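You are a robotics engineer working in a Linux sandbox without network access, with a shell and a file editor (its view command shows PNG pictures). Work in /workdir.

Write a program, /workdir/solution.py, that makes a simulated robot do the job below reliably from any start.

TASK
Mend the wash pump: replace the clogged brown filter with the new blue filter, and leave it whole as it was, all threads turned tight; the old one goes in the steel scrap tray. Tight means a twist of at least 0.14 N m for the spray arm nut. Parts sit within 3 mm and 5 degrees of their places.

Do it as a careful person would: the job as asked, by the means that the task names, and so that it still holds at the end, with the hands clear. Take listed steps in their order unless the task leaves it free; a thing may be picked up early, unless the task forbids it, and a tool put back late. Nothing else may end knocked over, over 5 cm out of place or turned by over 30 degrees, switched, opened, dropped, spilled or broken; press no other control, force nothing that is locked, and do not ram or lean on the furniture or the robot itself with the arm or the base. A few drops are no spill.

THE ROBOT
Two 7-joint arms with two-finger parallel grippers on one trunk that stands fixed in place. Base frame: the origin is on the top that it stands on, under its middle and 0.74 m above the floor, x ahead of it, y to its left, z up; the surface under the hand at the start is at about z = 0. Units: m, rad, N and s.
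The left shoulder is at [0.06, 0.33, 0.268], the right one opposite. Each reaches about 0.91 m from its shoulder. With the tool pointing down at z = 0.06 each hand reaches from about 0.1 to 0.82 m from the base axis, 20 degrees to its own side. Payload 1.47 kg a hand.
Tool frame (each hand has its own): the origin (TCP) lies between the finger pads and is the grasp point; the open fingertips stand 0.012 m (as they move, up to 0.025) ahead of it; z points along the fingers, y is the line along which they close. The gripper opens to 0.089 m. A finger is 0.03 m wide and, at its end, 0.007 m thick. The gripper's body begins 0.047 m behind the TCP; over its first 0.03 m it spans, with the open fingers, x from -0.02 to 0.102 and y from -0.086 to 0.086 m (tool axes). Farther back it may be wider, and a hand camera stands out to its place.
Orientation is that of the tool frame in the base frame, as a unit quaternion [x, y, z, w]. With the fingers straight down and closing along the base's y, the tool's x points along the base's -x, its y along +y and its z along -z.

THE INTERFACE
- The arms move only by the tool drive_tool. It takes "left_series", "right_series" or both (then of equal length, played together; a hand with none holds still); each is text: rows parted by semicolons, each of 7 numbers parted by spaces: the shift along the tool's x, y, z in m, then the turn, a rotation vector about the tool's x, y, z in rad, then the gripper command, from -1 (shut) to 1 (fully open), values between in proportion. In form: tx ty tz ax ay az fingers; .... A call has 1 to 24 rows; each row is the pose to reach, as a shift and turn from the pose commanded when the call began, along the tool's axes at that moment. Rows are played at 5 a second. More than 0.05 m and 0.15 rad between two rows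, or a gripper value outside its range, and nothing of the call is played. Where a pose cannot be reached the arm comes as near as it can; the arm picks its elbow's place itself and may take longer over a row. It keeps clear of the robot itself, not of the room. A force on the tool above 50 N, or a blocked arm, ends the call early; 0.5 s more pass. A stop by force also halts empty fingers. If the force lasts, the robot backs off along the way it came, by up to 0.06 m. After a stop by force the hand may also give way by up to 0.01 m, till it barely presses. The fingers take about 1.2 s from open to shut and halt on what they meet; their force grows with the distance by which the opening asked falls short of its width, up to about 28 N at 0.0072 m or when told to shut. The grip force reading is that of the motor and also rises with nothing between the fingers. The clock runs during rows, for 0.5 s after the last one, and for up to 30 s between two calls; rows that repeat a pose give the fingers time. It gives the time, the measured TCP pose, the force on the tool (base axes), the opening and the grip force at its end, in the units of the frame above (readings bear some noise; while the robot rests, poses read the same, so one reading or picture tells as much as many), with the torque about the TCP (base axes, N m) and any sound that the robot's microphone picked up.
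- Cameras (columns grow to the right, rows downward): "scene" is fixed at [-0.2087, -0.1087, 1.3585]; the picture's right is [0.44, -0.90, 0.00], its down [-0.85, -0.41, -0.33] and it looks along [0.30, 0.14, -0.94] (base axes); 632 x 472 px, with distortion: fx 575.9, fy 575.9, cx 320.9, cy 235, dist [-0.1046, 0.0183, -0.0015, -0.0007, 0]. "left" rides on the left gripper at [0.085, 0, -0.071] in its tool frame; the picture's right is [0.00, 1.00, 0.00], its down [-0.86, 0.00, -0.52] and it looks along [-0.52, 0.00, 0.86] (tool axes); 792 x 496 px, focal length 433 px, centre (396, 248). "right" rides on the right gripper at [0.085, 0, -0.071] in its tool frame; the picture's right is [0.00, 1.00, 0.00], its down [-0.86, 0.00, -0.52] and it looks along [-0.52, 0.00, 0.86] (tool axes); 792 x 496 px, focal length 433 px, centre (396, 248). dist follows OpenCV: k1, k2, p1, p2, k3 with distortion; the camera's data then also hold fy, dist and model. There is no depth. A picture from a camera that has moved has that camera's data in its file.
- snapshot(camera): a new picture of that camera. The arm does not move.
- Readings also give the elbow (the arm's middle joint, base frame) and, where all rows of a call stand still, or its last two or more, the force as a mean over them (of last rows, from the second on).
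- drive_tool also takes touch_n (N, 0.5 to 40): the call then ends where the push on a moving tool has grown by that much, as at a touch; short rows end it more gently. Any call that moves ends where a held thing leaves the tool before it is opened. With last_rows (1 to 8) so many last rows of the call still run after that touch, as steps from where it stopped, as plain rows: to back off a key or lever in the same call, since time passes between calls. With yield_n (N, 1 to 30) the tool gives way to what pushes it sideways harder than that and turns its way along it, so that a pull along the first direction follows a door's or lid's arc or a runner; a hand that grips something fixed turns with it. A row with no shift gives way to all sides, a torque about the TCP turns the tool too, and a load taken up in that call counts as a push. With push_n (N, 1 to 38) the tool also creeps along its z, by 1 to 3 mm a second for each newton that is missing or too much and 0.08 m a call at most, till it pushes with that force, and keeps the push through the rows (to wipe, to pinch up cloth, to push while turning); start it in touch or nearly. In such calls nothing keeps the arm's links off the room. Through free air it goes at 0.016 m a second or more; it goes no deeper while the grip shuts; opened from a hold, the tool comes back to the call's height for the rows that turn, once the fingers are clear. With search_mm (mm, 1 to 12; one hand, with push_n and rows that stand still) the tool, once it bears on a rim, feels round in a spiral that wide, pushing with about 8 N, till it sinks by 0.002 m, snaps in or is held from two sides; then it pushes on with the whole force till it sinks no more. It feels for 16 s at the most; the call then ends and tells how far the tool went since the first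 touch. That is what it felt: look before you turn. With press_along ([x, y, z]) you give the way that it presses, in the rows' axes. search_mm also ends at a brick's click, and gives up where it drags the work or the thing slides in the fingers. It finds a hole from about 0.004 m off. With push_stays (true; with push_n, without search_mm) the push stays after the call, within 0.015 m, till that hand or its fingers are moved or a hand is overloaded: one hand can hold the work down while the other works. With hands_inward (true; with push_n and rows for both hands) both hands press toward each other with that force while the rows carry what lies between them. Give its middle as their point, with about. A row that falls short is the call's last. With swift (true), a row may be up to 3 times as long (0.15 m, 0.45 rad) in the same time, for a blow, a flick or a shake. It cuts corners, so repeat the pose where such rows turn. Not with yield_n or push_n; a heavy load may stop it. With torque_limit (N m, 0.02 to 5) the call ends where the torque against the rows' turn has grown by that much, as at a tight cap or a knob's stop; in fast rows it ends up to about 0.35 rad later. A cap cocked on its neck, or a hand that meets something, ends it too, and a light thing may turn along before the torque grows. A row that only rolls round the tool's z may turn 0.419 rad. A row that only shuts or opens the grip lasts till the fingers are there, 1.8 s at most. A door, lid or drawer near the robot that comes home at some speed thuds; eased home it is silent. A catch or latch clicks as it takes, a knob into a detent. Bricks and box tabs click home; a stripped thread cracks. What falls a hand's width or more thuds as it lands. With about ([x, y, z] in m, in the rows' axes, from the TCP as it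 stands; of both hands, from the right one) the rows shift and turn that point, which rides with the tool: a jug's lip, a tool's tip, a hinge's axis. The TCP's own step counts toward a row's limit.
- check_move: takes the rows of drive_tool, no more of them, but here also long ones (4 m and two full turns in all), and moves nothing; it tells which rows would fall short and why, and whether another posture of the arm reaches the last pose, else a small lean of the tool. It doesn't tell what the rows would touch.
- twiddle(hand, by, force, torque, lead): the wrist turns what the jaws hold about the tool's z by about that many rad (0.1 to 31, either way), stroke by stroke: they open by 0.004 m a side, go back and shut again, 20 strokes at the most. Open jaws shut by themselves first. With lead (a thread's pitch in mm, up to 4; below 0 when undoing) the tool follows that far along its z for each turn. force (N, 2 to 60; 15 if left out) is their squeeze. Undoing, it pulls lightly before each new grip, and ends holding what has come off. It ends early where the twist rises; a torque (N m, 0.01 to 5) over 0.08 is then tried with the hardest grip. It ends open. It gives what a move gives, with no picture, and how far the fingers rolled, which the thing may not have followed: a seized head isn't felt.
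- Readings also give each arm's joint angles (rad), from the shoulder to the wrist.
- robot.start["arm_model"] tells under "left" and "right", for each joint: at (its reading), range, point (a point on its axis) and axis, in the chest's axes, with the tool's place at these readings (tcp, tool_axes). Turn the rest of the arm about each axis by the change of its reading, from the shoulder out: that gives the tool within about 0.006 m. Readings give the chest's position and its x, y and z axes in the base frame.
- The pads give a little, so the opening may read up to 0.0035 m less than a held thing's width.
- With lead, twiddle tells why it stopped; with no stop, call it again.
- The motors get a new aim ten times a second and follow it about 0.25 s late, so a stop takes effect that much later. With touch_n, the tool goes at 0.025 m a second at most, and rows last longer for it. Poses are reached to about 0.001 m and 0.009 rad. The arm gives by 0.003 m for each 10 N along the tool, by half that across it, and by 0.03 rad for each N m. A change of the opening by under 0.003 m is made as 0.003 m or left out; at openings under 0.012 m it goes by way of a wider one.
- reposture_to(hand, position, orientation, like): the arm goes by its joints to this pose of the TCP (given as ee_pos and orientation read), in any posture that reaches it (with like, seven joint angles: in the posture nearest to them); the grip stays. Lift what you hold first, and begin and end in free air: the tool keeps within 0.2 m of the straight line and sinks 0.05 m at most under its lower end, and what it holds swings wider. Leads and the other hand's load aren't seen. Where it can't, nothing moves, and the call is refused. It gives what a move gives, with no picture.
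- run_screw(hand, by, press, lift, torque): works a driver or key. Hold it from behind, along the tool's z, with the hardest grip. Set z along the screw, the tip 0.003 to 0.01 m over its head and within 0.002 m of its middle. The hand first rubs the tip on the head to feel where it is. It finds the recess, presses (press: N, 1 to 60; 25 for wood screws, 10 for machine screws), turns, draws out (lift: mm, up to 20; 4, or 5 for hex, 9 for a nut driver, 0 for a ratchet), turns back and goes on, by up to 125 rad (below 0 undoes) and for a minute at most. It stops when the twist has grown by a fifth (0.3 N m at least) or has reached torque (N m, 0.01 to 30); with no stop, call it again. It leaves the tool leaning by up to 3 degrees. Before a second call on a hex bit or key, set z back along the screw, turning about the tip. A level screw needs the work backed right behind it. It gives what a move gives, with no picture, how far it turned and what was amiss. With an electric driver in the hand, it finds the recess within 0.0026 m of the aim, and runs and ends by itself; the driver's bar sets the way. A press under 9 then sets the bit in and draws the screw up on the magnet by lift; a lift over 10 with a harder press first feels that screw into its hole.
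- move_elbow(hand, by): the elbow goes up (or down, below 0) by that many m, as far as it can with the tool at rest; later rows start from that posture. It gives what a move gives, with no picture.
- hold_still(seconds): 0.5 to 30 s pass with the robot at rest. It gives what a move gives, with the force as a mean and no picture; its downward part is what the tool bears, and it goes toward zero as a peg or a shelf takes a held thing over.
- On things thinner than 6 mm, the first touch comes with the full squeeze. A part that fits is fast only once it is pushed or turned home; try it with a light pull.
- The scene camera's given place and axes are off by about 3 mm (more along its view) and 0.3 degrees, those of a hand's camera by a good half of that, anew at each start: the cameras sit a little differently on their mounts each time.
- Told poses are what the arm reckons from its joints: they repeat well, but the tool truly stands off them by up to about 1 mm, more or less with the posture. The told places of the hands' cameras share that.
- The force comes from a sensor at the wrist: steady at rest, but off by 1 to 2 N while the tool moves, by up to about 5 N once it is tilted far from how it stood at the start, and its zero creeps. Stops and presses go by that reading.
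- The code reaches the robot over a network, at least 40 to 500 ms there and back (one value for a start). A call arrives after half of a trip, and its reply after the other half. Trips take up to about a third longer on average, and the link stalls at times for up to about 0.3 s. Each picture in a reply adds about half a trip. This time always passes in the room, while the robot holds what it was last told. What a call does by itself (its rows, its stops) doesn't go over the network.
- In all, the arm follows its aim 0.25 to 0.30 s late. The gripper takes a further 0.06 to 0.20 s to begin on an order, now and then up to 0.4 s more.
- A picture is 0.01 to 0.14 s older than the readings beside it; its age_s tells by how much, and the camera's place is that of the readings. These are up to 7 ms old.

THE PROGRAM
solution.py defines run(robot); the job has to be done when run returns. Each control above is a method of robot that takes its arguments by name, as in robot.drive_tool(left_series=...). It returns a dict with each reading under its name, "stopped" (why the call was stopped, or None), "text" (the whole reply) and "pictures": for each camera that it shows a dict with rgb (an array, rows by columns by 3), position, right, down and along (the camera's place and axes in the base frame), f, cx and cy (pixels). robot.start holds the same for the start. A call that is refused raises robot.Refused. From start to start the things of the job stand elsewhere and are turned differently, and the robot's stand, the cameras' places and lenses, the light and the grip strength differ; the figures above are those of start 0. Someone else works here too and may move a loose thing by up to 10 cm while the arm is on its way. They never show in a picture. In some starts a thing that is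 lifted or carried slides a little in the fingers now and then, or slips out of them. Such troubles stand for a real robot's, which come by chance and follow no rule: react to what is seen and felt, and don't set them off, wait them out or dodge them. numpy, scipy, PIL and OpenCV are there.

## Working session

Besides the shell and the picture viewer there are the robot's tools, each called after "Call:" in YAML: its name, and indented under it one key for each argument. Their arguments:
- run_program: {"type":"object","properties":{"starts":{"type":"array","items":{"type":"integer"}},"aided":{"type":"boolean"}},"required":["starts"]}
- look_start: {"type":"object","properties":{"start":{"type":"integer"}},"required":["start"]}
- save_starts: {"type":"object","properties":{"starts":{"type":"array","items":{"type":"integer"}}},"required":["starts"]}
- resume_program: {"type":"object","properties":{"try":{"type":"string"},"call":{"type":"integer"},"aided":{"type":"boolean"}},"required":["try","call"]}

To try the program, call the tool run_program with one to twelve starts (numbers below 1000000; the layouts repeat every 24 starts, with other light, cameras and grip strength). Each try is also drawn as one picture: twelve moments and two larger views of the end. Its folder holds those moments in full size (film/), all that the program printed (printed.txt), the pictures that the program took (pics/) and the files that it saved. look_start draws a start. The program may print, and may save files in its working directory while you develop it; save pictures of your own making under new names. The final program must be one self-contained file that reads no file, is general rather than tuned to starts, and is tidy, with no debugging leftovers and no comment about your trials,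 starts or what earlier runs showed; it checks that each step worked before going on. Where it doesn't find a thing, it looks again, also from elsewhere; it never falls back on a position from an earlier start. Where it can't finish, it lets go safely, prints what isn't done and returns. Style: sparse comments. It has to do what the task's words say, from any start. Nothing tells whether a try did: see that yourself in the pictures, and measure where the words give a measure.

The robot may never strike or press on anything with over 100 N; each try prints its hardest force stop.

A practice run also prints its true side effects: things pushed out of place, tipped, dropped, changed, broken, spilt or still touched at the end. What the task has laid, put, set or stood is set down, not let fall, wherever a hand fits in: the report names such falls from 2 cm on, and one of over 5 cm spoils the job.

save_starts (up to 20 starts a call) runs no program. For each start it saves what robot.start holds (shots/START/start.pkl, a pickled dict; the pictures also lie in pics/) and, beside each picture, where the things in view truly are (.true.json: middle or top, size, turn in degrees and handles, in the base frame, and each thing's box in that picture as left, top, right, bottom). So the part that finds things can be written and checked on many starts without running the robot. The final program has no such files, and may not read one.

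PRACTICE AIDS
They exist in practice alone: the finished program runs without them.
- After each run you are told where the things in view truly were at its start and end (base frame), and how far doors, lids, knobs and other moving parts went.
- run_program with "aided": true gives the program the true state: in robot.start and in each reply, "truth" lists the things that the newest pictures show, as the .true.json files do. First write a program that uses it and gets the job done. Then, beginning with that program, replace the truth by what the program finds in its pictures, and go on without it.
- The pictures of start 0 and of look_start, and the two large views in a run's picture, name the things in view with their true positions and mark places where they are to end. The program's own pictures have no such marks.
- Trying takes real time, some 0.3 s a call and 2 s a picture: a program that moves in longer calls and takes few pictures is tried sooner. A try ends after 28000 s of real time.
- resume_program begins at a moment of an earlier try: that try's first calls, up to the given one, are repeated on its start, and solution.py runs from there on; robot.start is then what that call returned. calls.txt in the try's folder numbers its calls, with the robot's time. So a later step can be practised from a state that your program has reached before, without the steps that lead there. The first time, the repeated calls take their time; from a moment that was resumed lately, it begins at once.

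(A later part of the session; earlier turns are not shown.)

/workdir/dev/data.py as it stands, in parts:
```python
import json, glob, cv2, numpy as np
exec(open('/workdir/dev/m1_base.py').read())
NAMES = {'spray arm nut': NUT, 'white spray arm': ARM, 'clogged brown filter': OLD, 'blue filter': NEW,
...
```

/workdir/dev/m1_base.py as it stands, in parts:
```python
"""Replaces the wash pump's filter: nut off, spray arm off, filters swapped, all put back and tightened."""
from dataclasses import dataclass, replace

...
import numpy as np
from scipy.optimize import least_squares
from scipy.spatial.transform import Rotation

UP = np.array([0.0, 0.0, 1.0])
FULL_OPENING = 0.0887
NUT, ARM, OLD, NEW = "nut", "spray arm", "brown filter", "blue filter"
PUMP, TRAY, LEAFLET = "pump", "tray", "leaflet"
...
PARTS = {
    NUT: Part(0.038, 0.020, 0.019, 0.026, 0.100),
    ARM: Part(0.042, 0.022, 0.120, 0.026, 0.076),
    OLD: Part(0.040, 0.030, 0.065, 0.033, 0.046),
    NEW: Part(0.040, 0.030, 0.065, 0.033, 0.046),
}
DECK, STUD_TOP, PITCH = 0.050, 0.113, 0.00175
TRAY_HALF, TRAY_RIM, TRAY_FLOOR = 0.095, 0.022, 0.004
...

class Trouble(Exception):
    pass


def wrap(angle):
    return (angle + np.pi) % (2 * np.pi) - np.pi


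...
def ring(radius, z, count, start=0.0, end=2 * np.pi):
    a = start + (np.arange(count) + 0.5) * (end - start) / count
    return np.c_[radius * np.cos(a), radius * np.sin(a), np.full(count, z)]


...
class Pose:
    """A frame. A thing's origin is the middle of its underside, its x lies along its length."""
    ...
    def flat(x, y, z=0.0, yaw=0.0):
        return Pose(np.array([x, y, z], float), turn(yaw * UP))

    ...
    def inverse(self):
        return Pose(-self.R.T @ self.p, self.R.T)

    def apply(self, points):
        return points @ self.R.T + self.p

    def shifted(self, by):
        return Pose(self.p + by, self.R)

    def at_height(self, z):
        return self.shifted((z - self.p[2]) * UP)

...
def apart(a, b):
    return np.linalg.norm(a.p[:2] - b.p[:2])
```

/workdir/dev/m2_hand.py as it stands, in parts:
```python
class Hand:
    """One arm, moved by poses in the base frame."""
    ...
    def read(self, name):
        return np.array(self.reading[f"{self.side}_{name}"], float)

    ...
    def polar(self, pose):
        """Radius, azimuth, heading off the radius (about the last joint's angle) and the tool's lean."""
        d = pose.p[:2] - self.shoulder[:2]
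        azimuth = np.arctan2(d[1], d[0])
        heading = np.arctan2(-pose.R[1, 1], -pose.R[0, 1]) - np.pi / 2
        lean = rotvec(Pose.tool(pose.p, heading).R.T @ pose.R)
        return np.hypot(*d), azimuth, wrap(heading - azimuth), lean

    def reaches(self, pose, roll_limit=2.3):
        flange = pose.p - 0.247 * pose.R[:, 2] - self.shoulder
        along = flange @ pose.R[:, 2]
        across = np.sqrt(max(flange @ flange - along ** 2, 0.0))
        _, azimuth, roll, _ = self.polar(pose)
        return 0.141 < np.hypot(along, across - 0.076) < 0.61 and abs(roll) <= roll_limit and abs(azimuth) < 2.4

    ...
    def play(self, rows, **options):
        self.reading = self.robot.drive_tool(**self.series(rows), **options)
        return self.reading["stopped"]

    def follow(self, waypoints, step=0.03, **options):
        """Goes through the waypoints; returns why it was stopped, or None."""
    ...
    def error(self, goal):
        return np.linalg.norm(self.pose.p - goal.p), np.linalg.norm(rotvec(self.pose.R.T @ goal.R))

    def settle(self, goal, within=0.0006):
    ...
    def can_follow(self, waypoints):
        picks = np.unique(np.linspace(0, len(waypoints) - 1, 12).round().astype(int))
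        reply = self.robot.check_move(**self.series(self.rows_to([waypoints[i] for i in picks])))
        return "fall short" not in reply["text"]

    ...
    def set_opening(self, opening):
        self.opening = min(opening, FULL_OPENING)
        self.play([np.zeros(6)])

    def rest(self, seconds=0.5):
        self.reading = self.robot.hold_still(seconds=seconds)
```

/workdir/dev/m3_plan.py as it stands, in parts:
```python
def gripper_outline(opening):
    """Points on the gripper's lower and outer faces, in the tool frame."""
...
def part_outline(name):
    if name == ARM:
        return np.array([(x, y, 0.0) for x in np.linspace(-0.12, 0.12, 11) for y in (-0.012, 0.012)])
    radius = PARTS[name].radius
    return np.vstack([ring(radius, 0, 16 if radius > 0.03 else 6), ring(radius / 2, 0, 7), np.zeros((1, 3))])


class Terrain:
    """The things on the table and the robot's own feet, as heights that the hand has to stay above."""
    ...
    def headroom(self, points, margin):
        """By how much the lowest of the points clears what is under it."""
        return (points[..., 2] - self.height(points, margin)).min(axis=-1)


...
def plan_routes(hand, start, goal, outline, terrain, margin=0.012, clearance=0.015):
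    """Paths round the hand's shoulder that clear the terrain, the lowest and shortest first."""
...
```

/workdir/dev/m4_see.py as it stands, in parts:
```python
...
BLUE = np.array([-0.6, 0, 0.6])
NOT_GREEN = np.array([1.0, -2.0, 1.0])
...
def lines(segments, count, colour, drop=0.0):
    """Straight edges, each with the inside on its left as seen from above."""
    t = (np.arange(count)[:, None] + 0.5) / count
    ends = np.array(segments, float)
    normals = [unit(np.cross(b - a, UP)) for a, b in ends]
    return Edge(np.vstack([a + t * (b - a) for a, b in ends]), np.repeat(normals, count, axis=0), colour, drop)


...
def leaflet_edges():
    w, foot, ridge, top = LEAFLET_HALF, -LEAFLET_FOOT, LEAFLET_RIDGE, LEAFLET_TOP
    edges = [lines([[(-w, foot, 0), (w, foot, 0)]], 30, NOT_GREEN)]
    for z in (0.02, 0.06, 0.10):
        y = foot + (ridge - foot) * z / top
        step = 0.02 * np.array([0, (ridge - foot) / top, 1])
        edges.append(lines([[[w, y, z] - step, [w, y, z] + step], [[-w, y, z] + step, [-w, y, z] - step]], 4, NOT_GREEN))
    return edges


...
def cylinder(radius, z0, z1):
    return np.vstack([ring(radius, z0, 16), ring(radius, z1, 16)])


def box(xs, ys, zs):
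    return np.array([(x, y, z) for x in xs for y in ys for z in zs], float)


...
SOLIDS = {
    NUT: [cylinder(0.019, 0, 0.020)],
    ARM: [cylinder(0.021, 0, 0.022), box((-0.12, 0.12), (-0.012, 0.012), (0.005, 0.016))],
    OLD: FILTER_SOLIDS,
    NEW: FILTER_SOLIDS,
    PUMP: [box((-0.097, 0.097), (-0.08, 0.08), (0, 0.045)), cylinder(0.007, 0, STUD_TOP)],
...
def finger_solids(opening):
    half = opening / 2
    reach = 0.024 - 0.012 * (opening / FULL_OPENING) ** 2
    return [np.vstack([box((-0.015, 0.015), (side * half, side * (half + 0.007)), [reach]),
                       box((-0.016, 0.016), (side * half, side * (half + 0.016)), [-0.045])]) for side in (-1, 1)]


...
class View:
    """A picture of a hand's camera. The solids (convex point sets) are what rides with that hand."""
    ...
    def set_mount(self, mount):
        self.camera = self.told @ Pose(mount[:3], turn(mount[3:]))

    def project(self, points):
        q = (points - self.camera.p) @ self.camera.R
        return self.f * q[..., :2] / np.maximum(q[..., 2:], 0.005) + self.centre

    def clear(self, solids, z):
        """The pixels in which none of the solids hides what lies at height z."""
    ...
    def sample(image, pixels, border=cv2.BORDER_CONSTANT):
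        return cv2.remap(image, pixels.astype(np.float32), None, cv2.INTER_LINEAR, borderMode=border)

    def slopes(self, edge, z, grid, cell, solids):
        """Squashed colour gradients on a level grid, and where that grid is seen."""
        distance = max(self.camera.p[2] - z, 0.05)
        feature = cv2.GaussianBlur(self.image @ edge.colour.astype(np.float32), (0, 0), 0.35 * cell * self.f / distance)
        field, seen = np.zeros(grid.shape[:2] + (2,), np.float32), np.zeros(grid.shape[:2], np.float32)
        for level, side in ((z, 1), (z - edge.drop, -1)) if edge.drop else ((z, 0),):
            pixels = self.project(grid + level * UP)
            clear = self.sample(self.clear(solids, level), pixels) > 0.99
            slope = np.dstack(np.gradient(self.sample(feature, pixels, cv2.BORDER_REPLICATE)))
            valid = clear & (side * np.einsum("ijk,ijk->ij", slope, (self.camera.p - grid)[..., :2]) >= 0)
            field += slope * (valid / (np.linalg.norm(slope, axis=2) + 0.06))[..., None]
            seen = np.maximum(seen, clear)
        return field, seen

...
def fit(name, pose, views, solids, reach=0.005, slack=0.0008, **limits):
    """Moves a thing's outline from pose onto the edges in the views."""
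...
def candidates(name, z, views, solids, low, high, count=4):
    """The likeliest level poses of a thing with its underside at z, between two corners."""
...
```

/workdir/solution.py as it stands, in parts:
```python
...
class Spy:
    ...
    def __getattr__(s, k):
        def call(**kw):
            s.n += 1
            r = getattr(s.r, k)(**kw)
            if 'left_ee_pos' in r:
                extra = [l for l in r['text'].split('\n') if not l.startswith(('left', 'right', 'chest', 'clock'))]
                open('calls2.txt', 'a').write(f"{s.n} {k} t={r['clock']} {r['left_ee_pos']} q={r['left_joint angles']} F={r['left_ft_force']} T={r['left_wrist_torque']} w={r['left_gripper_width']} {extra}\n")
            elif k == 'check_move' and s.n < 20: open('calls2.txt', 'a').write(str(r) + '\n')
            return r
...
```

View /tmp/a.png

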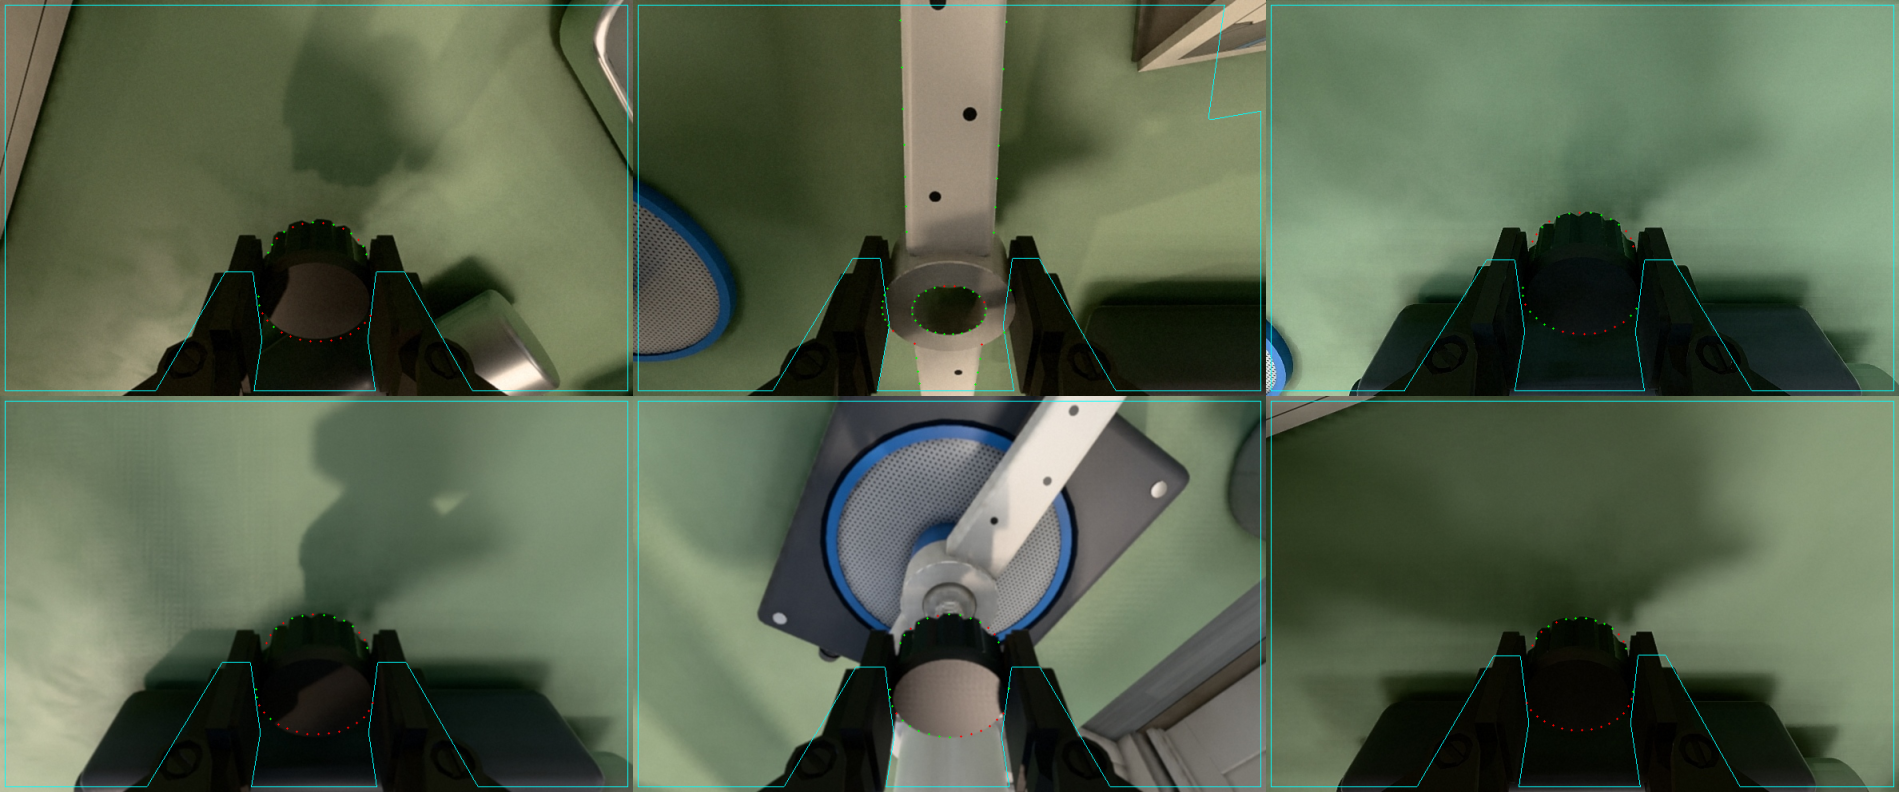

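```bash
cd /workdir/dev; python - <<'E'
s=open('m4_see.py').read()
s=s.replace("[[-w, y, z] + step, [-w, y, z] - step]], 4, NOT_GREEN))","XX") if False else s
s=s.replace("        edges.append(lines([[[w, y, z] - step, [w, y, z] + step], [[-w, y, z] + step, [-w, y, z] - step]], 4, NOT_GREEN))",
"""        sides = [[[w, y, z] - step, [w, y, z] + step], [[-w, y, z] + step, [-w, y, z] - step]]
        edges.append(lines(sides, 10, NOT_GREEN))""")
s=s.replace('''    def slopes(self''','''    def colours(self, points, solids):
        """The log colours at level points, and which of the points are in sight."""
        pixels = self.project(points).reshape(len(points), -1, 2)
        return self.sample(self.image, pixels), self.sample(self.clear(solids, points[..., 2].max()), pixels) > 0.99

    def slopes(self''')
open('m4_see.py','w').write(s)
s=open('m1_base.py').read()
s=s.replace('''class Trouble(Exception):
    pass
''','''class Trouble(Exception):
    """A step didn't work out."""
''')
open('m1_base.py','w').write(s)
E
cat > m5_scene.py <<'E'
class Scene:
    """Where the things are, as far as the working hand's camera has shown."""
    SUPPORT = {NUT: 0.42, ARM: 0.5, OLD: 0.33, NEW: 0.45, PUMP: 0.42, TRAY: 0.42, LEAFLET: 0.35}
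    LOW, HIGH = np.array([-0.1, -0.45]), np.array([0.75, 0.85])
    CELL = 0.01

    def __init__(self, robot, hand, shoulders):
        self.robot, self.hand, self.shoulders = robot, hand, shoulders
        self.things = {}
        self.held, self.in_hand = None, None
        self.mount = np.zeros(6)
        axes = (np.arange(low, high, self.CELL) for low, high in zip(self.LOW, self.HIGH))
        self.cells = np.stack(np.meshgrid(*axes, [0.0], indexing="ij"), axis=-1)[:, :, 0]
        self.bare = np.zeros(self.cells.shape[:2], bool)

    def terrain(self, *skip):
        return Terrain(self.things, self.shoulders, (self.held, *skip))

    def solids(self, *skip):
        feet = [solid + shoulder * [1, 1, 0] for shoulder in self.shoulders
                for solid in (cylinder(0.05, 0, 0.28), cylinder(0.064, 0, 0.015))]
        mast = box((-0.04, 0.08), (-0.045, 0.045), (0, 0.16))
        return [*feet, mast, *(pose.apply(solid) for name, pose in self.things.items()
                               if name not in (self.held, *skip) for solid in SOLIDS[name])]

    def on_post(self, name):
        pose = self.things.get(name)
        return pose is not None and name in PARTS and apart(pose, self.things[PUMP]) < 0.008

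    def in_tray(self, name):
        place = (self.things[TRAY].inverse() @ self.things[name]).p
        return abs(place[:2]).max() < TRAY_HALF - PARTS[name].radius and place[2] < 0.012

    def update(self, name, pose):
        if name in self.things and name in (ARM, PUMP, TRAY):
            period = np.pi / 2 if name == TRAY else np.pi
            pose = pose @ Pose.flat(0, 0, 0, period * np.round(wrap(self.things[name].yaw - pose.yaw) / period))
        if name == PUMP and PUMP in self.things:
            change = pose @ self.things[PUMP].inverse()
            self.things.update({part: change @ self.things[part] for part in PARTS if self.on_post(part)})
        self.things[name] = pose

    def look(self):
        tool, side = self.hand.pose, self.hand.side
        picture = self.robot.snapshot(camera=side)["pictures"][side]
        view = View(picture, [tool.apply(solid) for solid in finger_solids(self.hand.width)], self.mount)
        if self.held:
            self.measure_grip(view)
            view.solids += [(tool @ self.in_hand).apply(solid) for solid in SOLIDS[self.held]]
        return view

    def measure_grip(self, view):
        """Follows a part that slides or tips in the fingers. Of the dark nut only the height shows."""
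        tool = self.hand.pose
        limits = dict(level=1e-5, rise=0.005) if self.held == NUT else dict(level=0.003, rise=0.005, tilt=0.05)
        best = max((fit(self.held, (tool @ self.in_hand).shifted(-slide * UP), [view], [], 0.003, **limits)
                    for slide in (0, 0.005, 0.010, 0.015)), key=lambda sighting: sighting.support)
        if best.support > 0.8 * self.SUPPORT[self.held]:
            self.in_hand = tool.inverse() @ best.pose

    def believes(self, name, sighting, views):
        if sighting.support < self.SUPPORT[name] or sighting.seen < 0.18 or sighting.doubt > 0.002:
            return False
        if name not in (OLD, NEW):
            return True
        rim = sighting.pose.apply(ring(0.0625, 0.005, 48))
        tints = np.concatenate([colours[seen] @ BLUE for colours, seen in
                                (view.colours(rim, self.solids(OLD, NEW)) for view in views)])
        return np.mean(tints * (1 if name == NEW else -1) > 0.08) > 0.5 if len(tints) else False

    def confirm(self, name, views, keep=True, reach=0.005, **limits):
        """Whether the thing shows about where it is thought to be; if so, its pose is refined."""
        sighting = fit(name, self.things[name], views, self.solids(name), reach, **limits)
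        believed = self.believes(name, sighting, views)
        if believed and keep:
            self.update(name, sighting.pose)
        return believed

    def search(self, name, views, near=None):
        """Looks for a thing that stands level on the table or, if it is a part, sits on the post."""
        carried = [part for part in PARTS if name == PUMP and self.on_post(part)]
        solids = self.solids(name, *carried)
        low, high = (self.LOW, self.HIGH) if near is None else (near.p[:2] - 0.16, near.p[:2] + 0.16)
        guesses = candidates(name, 0.0, views, solids, low, high)
        if name in PARTS:
            axis = self.things[PUMP].p[:2]
            heights = (PARTS[name].seat, STUD_TOP - 0.003) if name == NUT else (PARTS[name].seat,)
            guesses += [guess for z in heights for guess in candidates(name, z, views, solids, axis, axis + 0.001, 1)]
        return self.accept(name, [fit(name, guess, views, solids, 0.01, 0.0015 if name in PARTS else 0.003)
                                  for guess in guesses], views)

    def accept(self, name, sightings, views):
        believed = [s for s in sightings if s.seen > 0.55 and self.believes(name, s, views)]
        if believed:
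            self.update(name, max(believed, key=lambda s: s.support * min(s.seen, 1)).pose)
        return bool(believed)

    def calibrate(self, views):
        self.mount = calibrate(self.things, [PUMP, NUT], views, self.solids)
        for view in views:
            view.set_mount(self.mount)

    def mark_bare(self, views):
        """Notes where the green table top itself has been seen."""
        for view in views:
            colours, seen = view.colours(self.cells, self.solids())
            self.bare |= seen & (colours @ NOT_GREEN < -0.12)

    def bare_share(self, points):
        index = np.rint((points[..., :2] - self.LOW) / self.CELL).astype(int)
        index = np.clip(index, 0, np.array(self.bare.shape) - 1)
        return self.bare[index[..., 0], index[..., 1]].mean(axis=-1)


E
cat > m6_job.py <<'E'
class Job:
    STROKE = 2.1     # the wrist turns this far to either side of the radius
    TIGHT = 0.24     # N m, well over what is asked and under what turns the pump on the table

    def __init__(self, robot):
        self.robot = robot
        self.hand, self.idle_hand = Hand(robot, "left"), Hand(robot, "right")
        self.scene = Scene(robot, self.hand, [self.hand.shoulder, self.idle_hand.shoulder])
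        self.things = self.scene.things
        self.arm_yaw = 0.0

    # Moving about

    def azimuth(self, pose):
        return self.hand.polar(pose)[1]

    def out_at(self, azimuth, radius, z, roll=0.0):
        offset = [radius * np.cos(azimuth), radius * np.sin(azimuth), z]
        return Pose.tool(self.hand.shoulder * [1, 1, 0] + offset, azimuth + roll)

    def over(self, pose, z, roll=0.0):
        return Pose.tool(pose.at_height(z).p, self.azimuth(pose) + roll)

    def check_hold(self):
        name = self.scene.held
        if name and self.hand.width < PARTS[name].width - 0.006:
            self.things[name] = self.hand.pose @ self.scene.in_hand
            self.scene.held = None
            self.hand.rest(1.0)
            raise Trouble(f"the {name} slipped out of the fingers")

    def move(self, waypoints, step=0.03, within=0.0006):
        stopped = self.hand.follow(waypoints, step)
        if not stopped:
            self.hand.settle(waypoints[-1], within)
        self.check_hold()
        if stopped:
            raise Trouble(f"the hand was stopped on its way: {stopped}")

    def feel_to(self, goal, force):
        touched = self.hand.feel_to(goal, force)
        self.check_hold()
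        return touched

    def travel(self, goal):
        outline = gripper_outline(max(self.hand.width, self.hand.opening))
        if self.scene.held:
            outline = np.vstack([outline, self.scene.in_hand.apply(part_outline(self.scene.held))])
        routes = plan_routes(self.hand, self.hand.pose, goal, outline, self.scene.terrain())
        route = next((route for route in routes[:5] if self.hand.can_follow(route)), None)
        if route is None:
            raise Trouble("there is no clear way for the hand")
        self.move(route, within=0.002)

    def rise_to(self, z):
        if self.hand.pose.p[2] < z:
            self.move([self.hand.pose.at_height(z)], within=0.01)

    def unwind(self):
        """Brings the elbow back on top if it has swung far round."""
        if abs(self.hand.read("joint angles")[2]) > 1.2:
            azimuth = self.azimuth(self.hand.pose)
            goal = self.out_at(azimuth, 0.46, 0.37)
            self.travel(goal)
            self.hand.reposture(goal, like=[-azimuth, 0, 0, 1.7, 0, 1.4, 0])

    # Finding things

    def views_from(self, poses):
        views = []
        for pose in poses:
            try:
                self.travel(pose)
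            except Trouble:
                continue
            views.append(self.scene.look())
        if not views:
            raise Trouble("the hand can't get to a place to look from")
        return views

    def sweep(self, wide):
        stops = (((-1.2, 0.5, 0.0), (-0.7, 0.55, 0.6), (-0.1, 0.5, -0.6), (0.5, 0.46, 0.6), (1.2, 0.38, 0.0)) if wide
                 else ((1.0, 0.3, 0.0), (0.3, 0.36, 0.0), (-0.5, 0.36, 0.0), (-1.1, 0.47, 0.0)))
        return self.views_from([self.out_at(azimuth, radius, 0.36, roll) for azimuth, radius, roll in stops])

    def find_again(self, name):
        """Looks for a thing that isn't where it was: first round its last place, then over the whole table."""
        last = self.things[name]
        radius, azimuth, *_ = self.hand.polar(last)
        self.rise_to(0.18)
        views = self.views_from([self.out_at(azimuth, np.clip(radius + 0.04, 0.26, 0.55), 0.33, roll)
                                 for roll in (-0.7, 0.7)])
        if self.scene.search(name, views, last):
            return
        for wide in (False, True):
            views += self.sweep(wide)
            if self.scene.search(name, views):
                return
        raise Trouble(f"the {name} is nowhere to be seen")

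    def survey(self):
        idle = self.idle_hand
        idle.follow([idle.pose.at_height(0.38), Pose.tool([0.36, -0.2, 0.38], 2.2), Pose.tool([0.33, -0.36, 0.33], 1.7)])
        self.hand.reading = idle.reading
        self.rise_to(0.36)
        views, missing = [], [LEAFLET, PUMP, TRAY, NEW]
        for wide in (False, True):
            if missing:
                views += self.sweep(wide)
                missing = [name for name in missing if not self.scene.search(name, views)]
        if set(missing) - {LEAFLET}:
            raise Trouble(f"not found: {', '.join(missing)}")
        self.study_pump()
        for view in views:
            view.set_mount(self.scene.mount)
        self.scene.mark_bare(views)

    def study_pump(self):
        """Measures the pump from several sides, and with it how the camera sits on the hand."""
        scene = self.scene
        for name in (OLD, ARM, NUT):
            self.things[name] = self.things[PUMP].at_height(PARTS[name].seat)
        for _ in range(3):
            views = self.views_from([self.over(self.things[PUMP], z, roll)
                                     for z, roll in ((0.26, 0), (0.2, 1.9), (0.2, 0), (0.2, -1.9))])
            scene.calibrate(views)
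            if all(scene.confirm(PUMP, [view], keep=False) for view in views) and scene.confirm(PUMP, views):
                break
            self.find_again(PUMP)
        else:
            raise Trouble("the pump can't be measured")
        axis = self.things[PUMP].p[:2]
        guess, = candidates(ARM, PARTS[ARM].seat, views, scene.solids(ARM), axis, axis + 0.001, 1)
        scene.update(ARM, fit(ARM, guess, views, scene.solids(ARM), level=1e-5).pose)
        self.arm_yaw = self.things[ARM].yaw - self.things[PUMP].yaw

    # Taking a part

    def plan_grasp(self, name):
        """The tool's pose in the part's frame: as upright and as near the radius as the surroundings allow."""
        part, pose = PARTS[name], self.things[name]
        radial = wrap(self.azimuth(pose) - pose.yaw)
        headings = (sorted((0.0, np.pi), key=lambda heading: abs(wrap(heading - radial))) if name == ARM
                    else [radial + roll for roll in (0, 0.5, -0.5, 1, -1, 1.5, -1.5, 2, -2)])
        terrain = self.scene.terrain(name, *((PUMP, *PARTS) if self.scene.on_post(name) else ()))
        outline = gripper_outline(part.width + 0.016)
        for lean in (0, 0.1, -0.1, 0.2, -0.2, 0.3, -0.3, 0.4, -0.4, -0.5):
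            for heading in headings:
                grasp = Pose.tool((part.grip + 0.012 * abs(lean)) * UP, heading, lean)
                tool = pose @ grasp
                if self.hand.reaches(tool) and terrain.headroom(tool.apply(outline), 0.005) > 0:
                    return grasp
        raise Trouble(f"the {name} lies where the hand can't take it")

    def still_there(self, name, keep=True):
        """Looks at a part on the way to it, and searches for it if it has gone."""
        views = [self.scene.look()]
        if self.scene.on_post(name) and not self.scene.confirm(PUMP, views, keep):
            self.find_again(PUMP)
            return False
        if (name == NUT and self.scene.on_post(NUT)) or self.scene.confirm(name, views, keep):
            return True
        self.find_again(name)
        return False

    def approach(self, name):
        """Brings the open fingers round the part, looking on the way; False if it has been moved meanwhile."""
        grasp = self.plan_grasp(name)
        self.hand.opening = FULL_OPENING
        self.travel((self.things[name] @ grasp).shifted(0.09 * UP))
        if not self.still_there(name):
            return False
        self.hand.opening = PARTS[name].width + 0.016
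        self.move([(self.things[name] @ grasp).shifted(0.045 * UP)])
        if not self.still_there(name):
            return False
        tool = self.things[name] @ grasp
        self.hand.settle(tool.shifted(0.045 * UP))
        if self.feel_to(tool, 4) and self.hand.error(tool)[0] > 0.004:
            self.find_again(name)
            return False
        return self.still_there(name, keep=False)

    def grip(self, name):
        self.hand.set_opening(0)
        if abs(self.hand.width - PARTS[name].width) > 0.004:
            self.hand.set_opening(PARTS[name].width + 0.016)
            raise Trouble(f"the fingers didn't close on the {name}")

    def take(self, name):
        scene, hand = self.scene, self.hand
        self.unwind()
        if not any(self.approach(name) for _ in range(4)):
            raise Trouble(f"the {name} can't be got at")
        self.grip(name)
        on_post = scene.on_post(name)
        if name == NUT and on_post:
            self.unscrew()
        in_hand = hand.pose.inverse() @ self.things[name]
        scene.held, scene.in_hand = name, in_hand.shifted([0, -in_hand.p[1], 0])
        rise = STUD_TOP + 0.015 - self.things[name].p[2] if on_post else 0.03
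        if self.feel_to(hand.pose.shifted(rise * UP), 9):
            self.let_go()
            raise Trouble(f"the {name} doesn't come free")
        if name == NUT and on_post:
            hand.raise_elbow()
        scene.look()

    # Setting a part down

    def parking_place(self, name):
        """A free, well seen place on the table near the pump, with room for the hand."""
        grip = self.scene.in_hand
        tool = Pose(-grip.R.T @ grip.p, grip.R.T)
        footprint = part_outline(name)
        outline = np.vstack([tool.apply(gripper_outline(PARTS[name].width + 0.025)) + 0.003 * UP, footprint + 0.002 * UP])
        cells = self.scene.cells[self.scene.bare]
        offset = cells[:, :2] - self.hand.shoulder[:2]
        radius, azimuth = np.hypot(*offset.T), np.arctan2(offset[:, 1], offset[:, 0])
        distance = np.linalg.norm(cells - self.things[PUMP].p, axis=1)
        terrain, places = self.scene.terrain(), []
        for yaw in np.arange(24) * np.pi / 12:
            spin, roll = Pose.flat(0, 0, 0, yaw), abs(wrap(yaw + tool.yaw - azimuth))
            usable = (radius > 0.24) & (radius < 0.55) & (roll < 1.9) & (offset[:, 0] > 0.05)
            points = cells[usable][:, None] + spin.apply(outline)
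            crowding = sum(terrain.headroom(points, margin) < 0 for margin in (0.03, 0.045))
            unseen = 1 - self.scene.bare_share(points[:, -len(footprint):])
            cost = (distance + 0.08 * roll + 1.5 * np.maximum(0.3 - radius, 0))[usable] + 0.06 * crowding + 2 * unseen
            cost[(terrain.headroom(points, 0.018) < 0) | (unseen > 0.3)] = np.inf
            if np.isfinite(cost).any():
                places.append((cost.min(), spin.shifted(cells[usable][cost.argmin()])))
        if not places:
            raise Trouble(f"there is no free place for the {name}")
        return min(places, key=lambda place: place[0])[1]

    def place_on(self, name, base):
        """Where the held part is to rest in the tray or on the pump, turned so that the hand gets there."""
        pose = self.things[base].at_height(TRAY_FLOOR if base == TRAY else PARTS[name].seat)
        tool = self.scene.in_hand.inverse()
        radial = self.azimuth(pose) - (pose @ tool).yaw
        for yaw in (self.arm_yaw, self.arm_yaw + np.pi) if name == ARM else radial + np.array([0, 0.8, -0.8, 1.6, -1.6]):
            place = pose @ Pose.flat(0, 0, 0, yaw)
            if self.hand.reaches(place @ tool):
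                return place
        return None

    def tool_at(self, place):
        return place @ self.scene.in_hand.inverse()

    def height_of_held(self):
        return (self.hand.pose @ self.scene.in_hand).p[2]

    def lower(self, place):
        """Lowers the held part until it bears; gives how far that is above its place."""
        self.feel_to(self.hand.pose.at_height(self.tool_at(place).p[2] - 0.005), 4)
        return self.height_of_held() - place.p[2]

    def let_go(self):
        name = self.scene.held
        resting = self.hand.pose @ self.scene.in_hand
        self.things[name], self.scene.held = Pose.flat(*resting.p, resting.yaw), None
        self.hand.set_opening(PARTS[name].width + 0.016)
        self.move([self.hand.pose.shifted(0.08 * UP)], within=0.005)

    def park(self, name):
        place = self.parking_place(name)
        self.travel(self.tool_at(place).shifted(0.025 * UP))
        self.scene.look()
        self.move([self.tool_at(place).shifted(0.025 * UP)], within=0.002)
        if self.lower(place) > 0.008 and self.lower(place) > 0.008:
            self.scene.bare &= np.linalg.norm(self.scene.cells - place.p, axis=2) > 0.05
            raise Trouble(f"something is in the way under the {name}")
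        self.let_go()
        self.things[name] = self.things[name].at_height(0.0)
        if not self.scene.confirm(name, [self.scene.look()]):
            self.find_again(name)

    def bring_over(self, name, base, z):
        """Holds the part at height z right over its place on the base, and gives that place."""
        for _ in range(4):
            place = self.place_on(name, base)
            if place is None or (name == NUT and self.scene.in_hand.inverse().tilt < np.pi - 0.05):
                self.park(name)
                raise Trouble(f"the {name} has to be gripped anew")
            self.travel(self.tool_at(place.at_height(z)))
            if not self.scene.confirm(base, [self.scene.look()]):
                self.find_again(base)
                continue
            place = self.place_on(name, base) or place
            self.move([self.tool_at(place.at_height(z))], within=0.0004)
            return place
        raise Trouble(f"the {base} can't be made out")

    def scrap(self, name):
        place = self.bring_over(name, TRAY, TRAY_RIM + 0.02)
        if self.lower(place) > 0.008 and self.lower(place) > 0.008:
            raise Trouble(f"the {name} doesn't go down into the tray")
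        self.let_go()
        if not self.scene.confirm(name, [self.scene.look()], rise=0.003):
            self.find_again(name)
        if not self.scene.in_tray(name):
            raise Trouble(f"the {name} isn't in the tray")

    def thread_on(self, name, depth, tolerance):
        """Lowers the held part over the post until its underside is at the given height."""
        place = self.bring_over(name, PUMP, STUD_TOP + 0.014).at_height(depth)
        for attempt in range(4):
            if self.lower(place) < tolerance:
                return
            self.scene.look()
            if self.height_of_held() - depth < tolerance:
                return
            if attempt % 2:
                self.hand.feel_for_hole()
                self.check_hold()
        self.feel_to(self.tool_at(place.at_height(STUD_TOP + 0.014)), 9)
        raise Trouble(f"the {name} doesn't go over the post")

    def seat(self, name):
        self.thread_on(name, PARTS[name].seat, 0.003)
        self.let_go()
        if not self.is_seated(name, [self.scene.look()]):
            raise Trouble(f"the {name} doesn't sit right")

    def is_seated(self, name, views):
        if not (self.scene.confirm(PUMP, views) and self.scene.confirm(name, views, rise=0.004)):
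            return False
        place = self.things[PUMP].inverse() @ self.things[name]
        askew = abs(wrap(2 * (place.yaw - self.arm_yaw))) / 2 if name == ARM else 0.0
        return np.hypot(*place.p[:2]) < 0.0028 and abs(place.p[2] - PARTS[name].seat) < 0.003 and askew < 0.06

    # The nut

    def regrip(self, roll):
        """Opens, turns the wrist back, centres it on the stud and grips the nut again."""
        hand = self.hand
        hand.set_opening(0.052)
        hand.roll(hand.polar(hand.pose)[2] - roll)
        self.scene.confirm(PUMP, [self.scene.look()])
        hand.settle(self.over(self.things[PUMP], self.things[NUT].p[2] + PARTS[NUT].grip, roll))
        self.grip(NUT)

    def turn_nut(self, angle, **options):
        """Turns the gripped nut, inwards if the angle is positive, and follows its thread."""
        before = self.hand.polar(self.hand.pose)[2]
        stopped = self.hand.roll(angle, angle / (2 * np.pi) * PITCH, **options)
        turned = before - self.hand.polar(self.hand.pose)[2]
        height = self.things[NUT].p[2] - turned / (2 * np.pi) * PITCH
        self.things[NUT] = self.things[NUT].at_height(np.clip(height, PARTS[NUT].seat, STUD_TOP))
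        return stopped

    def unscrew(self):
        hand = self.hand
        for _ in range(20):
            self.turn_nut(hand.polar(hand.pose)[2] - self.STROKE)
            if not hand.feel_to(hand.pose.shifted(0.004 * UP), 4, 0.002):
                self.things[NUT] = self.things[PUMP].at_height(hand.pose.p[2] - PARTS[NUT].grip)
                return
            self.regrip(-self.STROKE)
        raise Trouble("the nut doesn't come off")

    def draw_tight(self):
        """Turns on in small steps; whether the twist rose to that of a tight nut."""
        twists = [0.0]
        for _ in range(12):
            self.hand.roll(0.04)
            twists.append(self.hand.read("wrist_torque")[2])
            if np.mean(twists[-2:]) > self.TIGHT:
                return True
        return False

    def screw_on(self, name):
        hand, seat = self.hand, PARTS[name].seat
        self.thread_on(name, STUD_TOP - 0.003, 0.002)
        self.things[name], self.scene.held = self.things[PUMP].at_height(STUD_TOP - 0.003), None
        for _ in range(20):
            if self.turn_nut(hand.polar(hand.pose)[2] + self.STROKE, torque_limit=0.15) and self.draw_tight():
                break
            self.regrip(self.STROKE)
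        else:
            raise Trouble("the nut doesn't get tight")
        hand.set_opening(0.06)
        self.move([hand.pose.shifted(0.08 * UP)], within=0.005)
        if self.things[name].p[2] > seat + 0.002:
            raise Trouble("the nut went tight before it was down")

    # The job

    def transfer(self, name, deliver, attempts=6):
        for attempts_left in reversed(range(attempts)):
            try:
                if self.scene.held != name:
                    self.take(name)
                return deliver(name)
            except Trouble as trouble:
                if not attempts_left:
                    raise
                print(f"Trying again: {trouble}.")
                if self.scene.held != name:
                    self.hand.set_opening(max(self.hand.opening, 0.06))
                    self.find_again(name)

    def inspect(self):
        scene = self.scene
        views = self.views_from([self.over(self.things[TRAY], 0.2)])
        if not (scene.confirm(OLD, views, rise=0.003) and scene.in_tray(OLD)):
            self.find_again(TRAY)
            self.find_again(OLD)
            if not scene.in_tray(OLD):
                self.transfer(OLD, self.scrap)
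        views = self.views_from([self.over(self.things[PUMP], 0.23, roll) for roll in (-0.6, 0.6)])
        if not self.is_seated(NEW, views):
            raise Trouble("the blue filter isn't seen in its place")
        arm = fit(ARM, self.things[ARM], views, scene.solids(ARM), level=1e-5)
        if abs(wrap(2 * (arm.pose.yaw - self.things[PUMP].yaw - self.arm_yaw))) / 2 > np.radians(5):
            raise Trouble("the spray arm has turned")

    def withdraw(self):
        """Sets down what is held and takes the open hand up."""
        hand = self.hand
        with suppress(Trouble, self.robot.Refused):
            if self.scene.held:
                self.park(self.scene.held)
        with suppress(Trouble, self.robot.Refused):
            if self.scene.held:
                hand.feel_to(hand.pose.at_height(0.02), 4)
            hand.set_opening(max(hand.opening, 0.06))
            hand.follow([hand.pose.at_height(max(hand.pose.p[2], 0.3))])

    def steps(self):
        return [
            ("find the pump, the tray and the blue filter", self.survey),
            ("take the nut off", lambda: self.transfer(NUT, self.park)),
            ("take the spray arm off", lambda: self.transfer(ARM, self.park)),
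            ("put the brown filter in the tray", lambda: self.transfer(OLD, self.scrap)),
            ("fit the blue filter", lambda: self.transfer(NEW, self.seat)),
            ("refit the spray arm", lambda: self.transfer(ARM, self.seat)),
            ("screw the nut tight", lambda: self.transfer(NUT, self.screw_on)),
            ("check the result", self.inspect),
        ]


def run(robot):
    job = Job(robot)
    steps = job.steps()
    try:
        while steps:
            steps[0][1]()
            steps.pop(0)
        print("The pump has its new filter, the nut is tight and the old filter is in the tray.")
    except (Trouble, robot.Refused) as trouble:
        print(f"Stopped: {trouble}. Not done: {'; '.join(title for title, _ in steps)}.")
    job.withdraw()
E
python - <<'E'
s=open('/workdir/dev/m2_hand.py').read()
s=s.replace('''    def rest(self''','''    def feel_for_hole(self):
        self.play([np.zeros(6)], push_n=6, search_mm=4, press_along=list(-self.pose.R[2]))

    def raise_elbow(self):
        self.reading = self.robot.move_elbow(hand=self.side, by=0.2)

    def reposture(self, pose, like):
        orientation = Rotation.from_matrix(pose.R).as_quat()
        self.reading = self.robot.reposture_to(hand=self.side, position=list(pose.p), orientation=list(orientation),
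                                               like=like)

    def rest(self''')
open('/workdir/dev/m2_hand.py','w').write(s)
s=open('/workdir/dev/m1_base.py').read()
s=s.replace("from dataclasses import dataclass, replace","from contextlib import suppress\nfrom dataclasses import dataclass").replace("from scipy.optimize import least_squares\n","")
open('/workdir/dev/m1_base.py','w').write(s)
E
cat > spy.py <<'E'


# ---- development logging only ----
import json as _json, builtins as _b, time as _time, traceback as _tb, inspect as _insp
_NAMES = {'spray arm nut': NUT, 'white spray arm': ARM, 'clogged brown filter': OLD, 'blue filter': NEW, 'wash pump': PUMP, 'steel scrap tray': TRAY, 'leaflet': LEAFLET}
_S = dict(clock=0, truth={}, log=[], n=0, job=None)
def _t(*a): open('trace.txt', 'a').write('%4d %6.1f ' % (_S['n'], _S['clock']) + ' '.join(str(x) for x in a) + '\n')
def print(*a): _t('PRINT', *a); _b.print(*a)
def _where():
    return '>'.join(f.function for f in _insp.stack(0)[::-1] if f.function in vars(Job) and f.function not in ('transfer', 'move', 'feel_to'))
class _Spy:
    def __init__(s, r): s.r = r; s.start = r.start; s.Refused = r.Refused
    def __getattr__(s, k):
        def call(**kw):
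            _S['n'] += 1
            r = getattr(s.r, k)(**kw)
            if 'left_ee_pos' in r:
                _S['clock'] = r['clock']
                open('calls2.txt', 'a').write(f"{_S['n']} {k} {_where()} t={r['clock']} {r['left_ee_pos']} q={r['left_joint angles']} F={r['left_ft_force']} T={r['left_wrist_torque']} w={r['left_gripper_width']} {(r['stopped'] or '')[:90]} {[l for l in r['text'].split(chr(10)) if 'sound' in l or 'heard' in l]}\n")
            elif k == 'check_move' and 'fall short' in r['text']: _t('check_move', r['text'][:200].replace('\n', ' '))
            if k == 'snapshot':
                j = _S['job']; pic = r['pictures'][kw['camera']]; name = 'd%03d_%s' % (len(_S['log']), _where().replace('>', '-'))
                for t in r.get('truth', []):
                    n = _NAMES.get(t['name'])
                    if n:
                        p = Pose.flat(t['centre'][0], t['centre'][1], t['foot_top_z'][0], np.radians(t['yaw']))
                        _S['truth'][n] = (p @ Pose.flat(-0.009, 0, 0) if n == PUMP else p, t['tilt'])
                cv2.imwrite(name + '.jpg', pic['rgb'][:, :, ::-1], [1, 97])
                _S['log'].append(dict(name=name, cam='left', held=j.scene.held, truth=r.get('truth', []), tcp=j.hand.pose.p.tolist(), R=j.hand.pose.R.tolist(), width=j.hand.width, mount=j.scene.mount.tolist(),
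                                      believed={n: [p.p.tolist(), p.R.tolist()] for n, p in j.things.items()}, pic={a: np.asarray(v).tolist() for a, v in pic.items() if a != 'rgb'}))
                _json.dump(_S['log'], open('log.json', 'w'))
                _t('look', name)
            return r
        return call
def _err(n, p):
    if n not in _S['truth']: return p.p.round(4)
    q, tilt = _S['truth'][n]
    return f'{p.p.round(4)} err {((p.p - q.p) * 1000).round(1)} yaw {np.degrees(wrap(2 * (p.yaw - q.yaw))) / 2 * (n not in (NUT, OLD, NEW)):.1f} tilt {np.degrees(p.tilt):.1f}/{tilt}'
def _wrap(cls, name, after):
    f = getattr(cls, name)
    def g(self, *a, **k):
        r = f(self, *a, **k); after(self, r, *a, **k); return r
    setattr(cls, name, g)
_wrap(Scene, 'believes', lambda s, r, n, si, v: _t('   ', 'yes' if r else 'NO ', n, 'sup %.2f seen %.2f doubt %.2f' % (si.support, si.seen, si.doubt * 1000), _err(n, si.pose)))
_wrap(Scene, 'measure_grip', lambda s, r, v: _t('    grip', s.held, (s.in_hand.p * 1000).round(1), _err(s.held, s.hand.pose @ s.in_hand)))
_wrap(Scene, 'calibrate', lambda s, r, v: _t('mount', (s.mount * 1000).round(1)))
_wrap(Job, 'lower', lambda s, r, p: _t('lower', s.scene.held, round(r * 1000, 1), s.hand.read('ft_force')))
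_wrap(Job, 'parking_place', lambda s, r, n: _t('parking', n, r.p, round(np.degrees(r.yaw))))
_wrap(Job, 'turn_nut', lambda s, r, *a, **k: _t('turn', round(a[0], 2), s.things[NUT].p[2].round(4), s.hand.read('ft_force'), s.hand.read('wrist_torque'), (r or '')[:70]))
_wrap(Job, 'draw_tight', lambda s, r: _t('tight', r, s.hand.read('wrist_torque')))
_wrap(Hand, 'feel_for_hole', lambda s, r: print('hole search'))
_wrap(Hand, 'reposture', lambda s, r, *a, **k: print('unwound'))
_wrap(Job, 'find_again', lambda s, r, n: print('found again', n, _err(n, s.things[n])))
_wrap(Job, '__init__', lambda s, r, robot: _S.update(job=s))
_run = run
def run(robot):
    np.set_printoptions(suppress=True, precision=4)
    _run(_Spy(robot))
E
cat > build.sh <<'E'
cd /workdir/dev
python - "$1" <<'P'
import sys
parts=[open(f).read().strip('\n') for f in ('m1_base.py','m2_hand.py','m3_plan.py','m4_see.py','m5_scene.py','m6_job.py')]
s='\n\n\n'.join(parts)+'\n'
if sys.argv[1]=='dev': s+=open('spy.py').read()
open('/workdir/solution.py','w').write(s)
compile(s,'solution.py','exec')
P
wc -l /workdir/solution.py
E
bash build.sh dev; python -m pyflakes /workdir/solution.py 2>&1 | head
```

```text
1243 /workdir/solution.py
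python3.13: No module named pyflakes
```

Call:
run_program:
  starts: [9]
  aided: true

```text
start 9: the program ran to its end; ended at 588 s after 316 calls; force stops 0; side effects: none; picture: runs/013_start9/film.png
truly, at the start (base frame, m): white spray arm middle [0.17, 0.15, 0.087], turned -90.0 degrees; spray arm nut middle [0.17, 0.15, 0.11], turned -90.0 degrees; clogged brown filter middle [0.17, 0.15, 0.061], turned -90.0 degrees; pump scrap top [0.2, -0.16, 0.004], turned -90.0 degrees; leaflet middle [0.47, 0.153, 0.133], turned -80.0 degrees; wash pump middle [0.17, 0.141, 0.057], turned -90.0 degrees; steel scrap tray middle [0.2, -0.16, 0.011], turned -90.0 degrees
truly, at the end (base frame, m): blue filter middle [0.171, 0.15, 0.061], turned -171.0 degrees; white spray arm middle [0.17, 0.149, 0.087], turned -91.0 degrees; spray arm nut middle [0.17, 0.15, 0.11], turned -87.0 degrees; clogged brown filter middle [0.198, -0.161, 0.019], turned -105.0 degrees; pump scrap top [0.2, -0.16, 0.004], turned -90.0 degrees; wash pump middle [0.17, 0.142, 0.057], turned -90.0 degrees; leaflet middle [0.47, 0.153, 0.133], turned -80.0 degrees; steel scrap tray middle [0.2, -0.16, 0.011], turned -90.0 degrees
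The pump has its new filter, the nut is tight and the old filter is in the tray.
```

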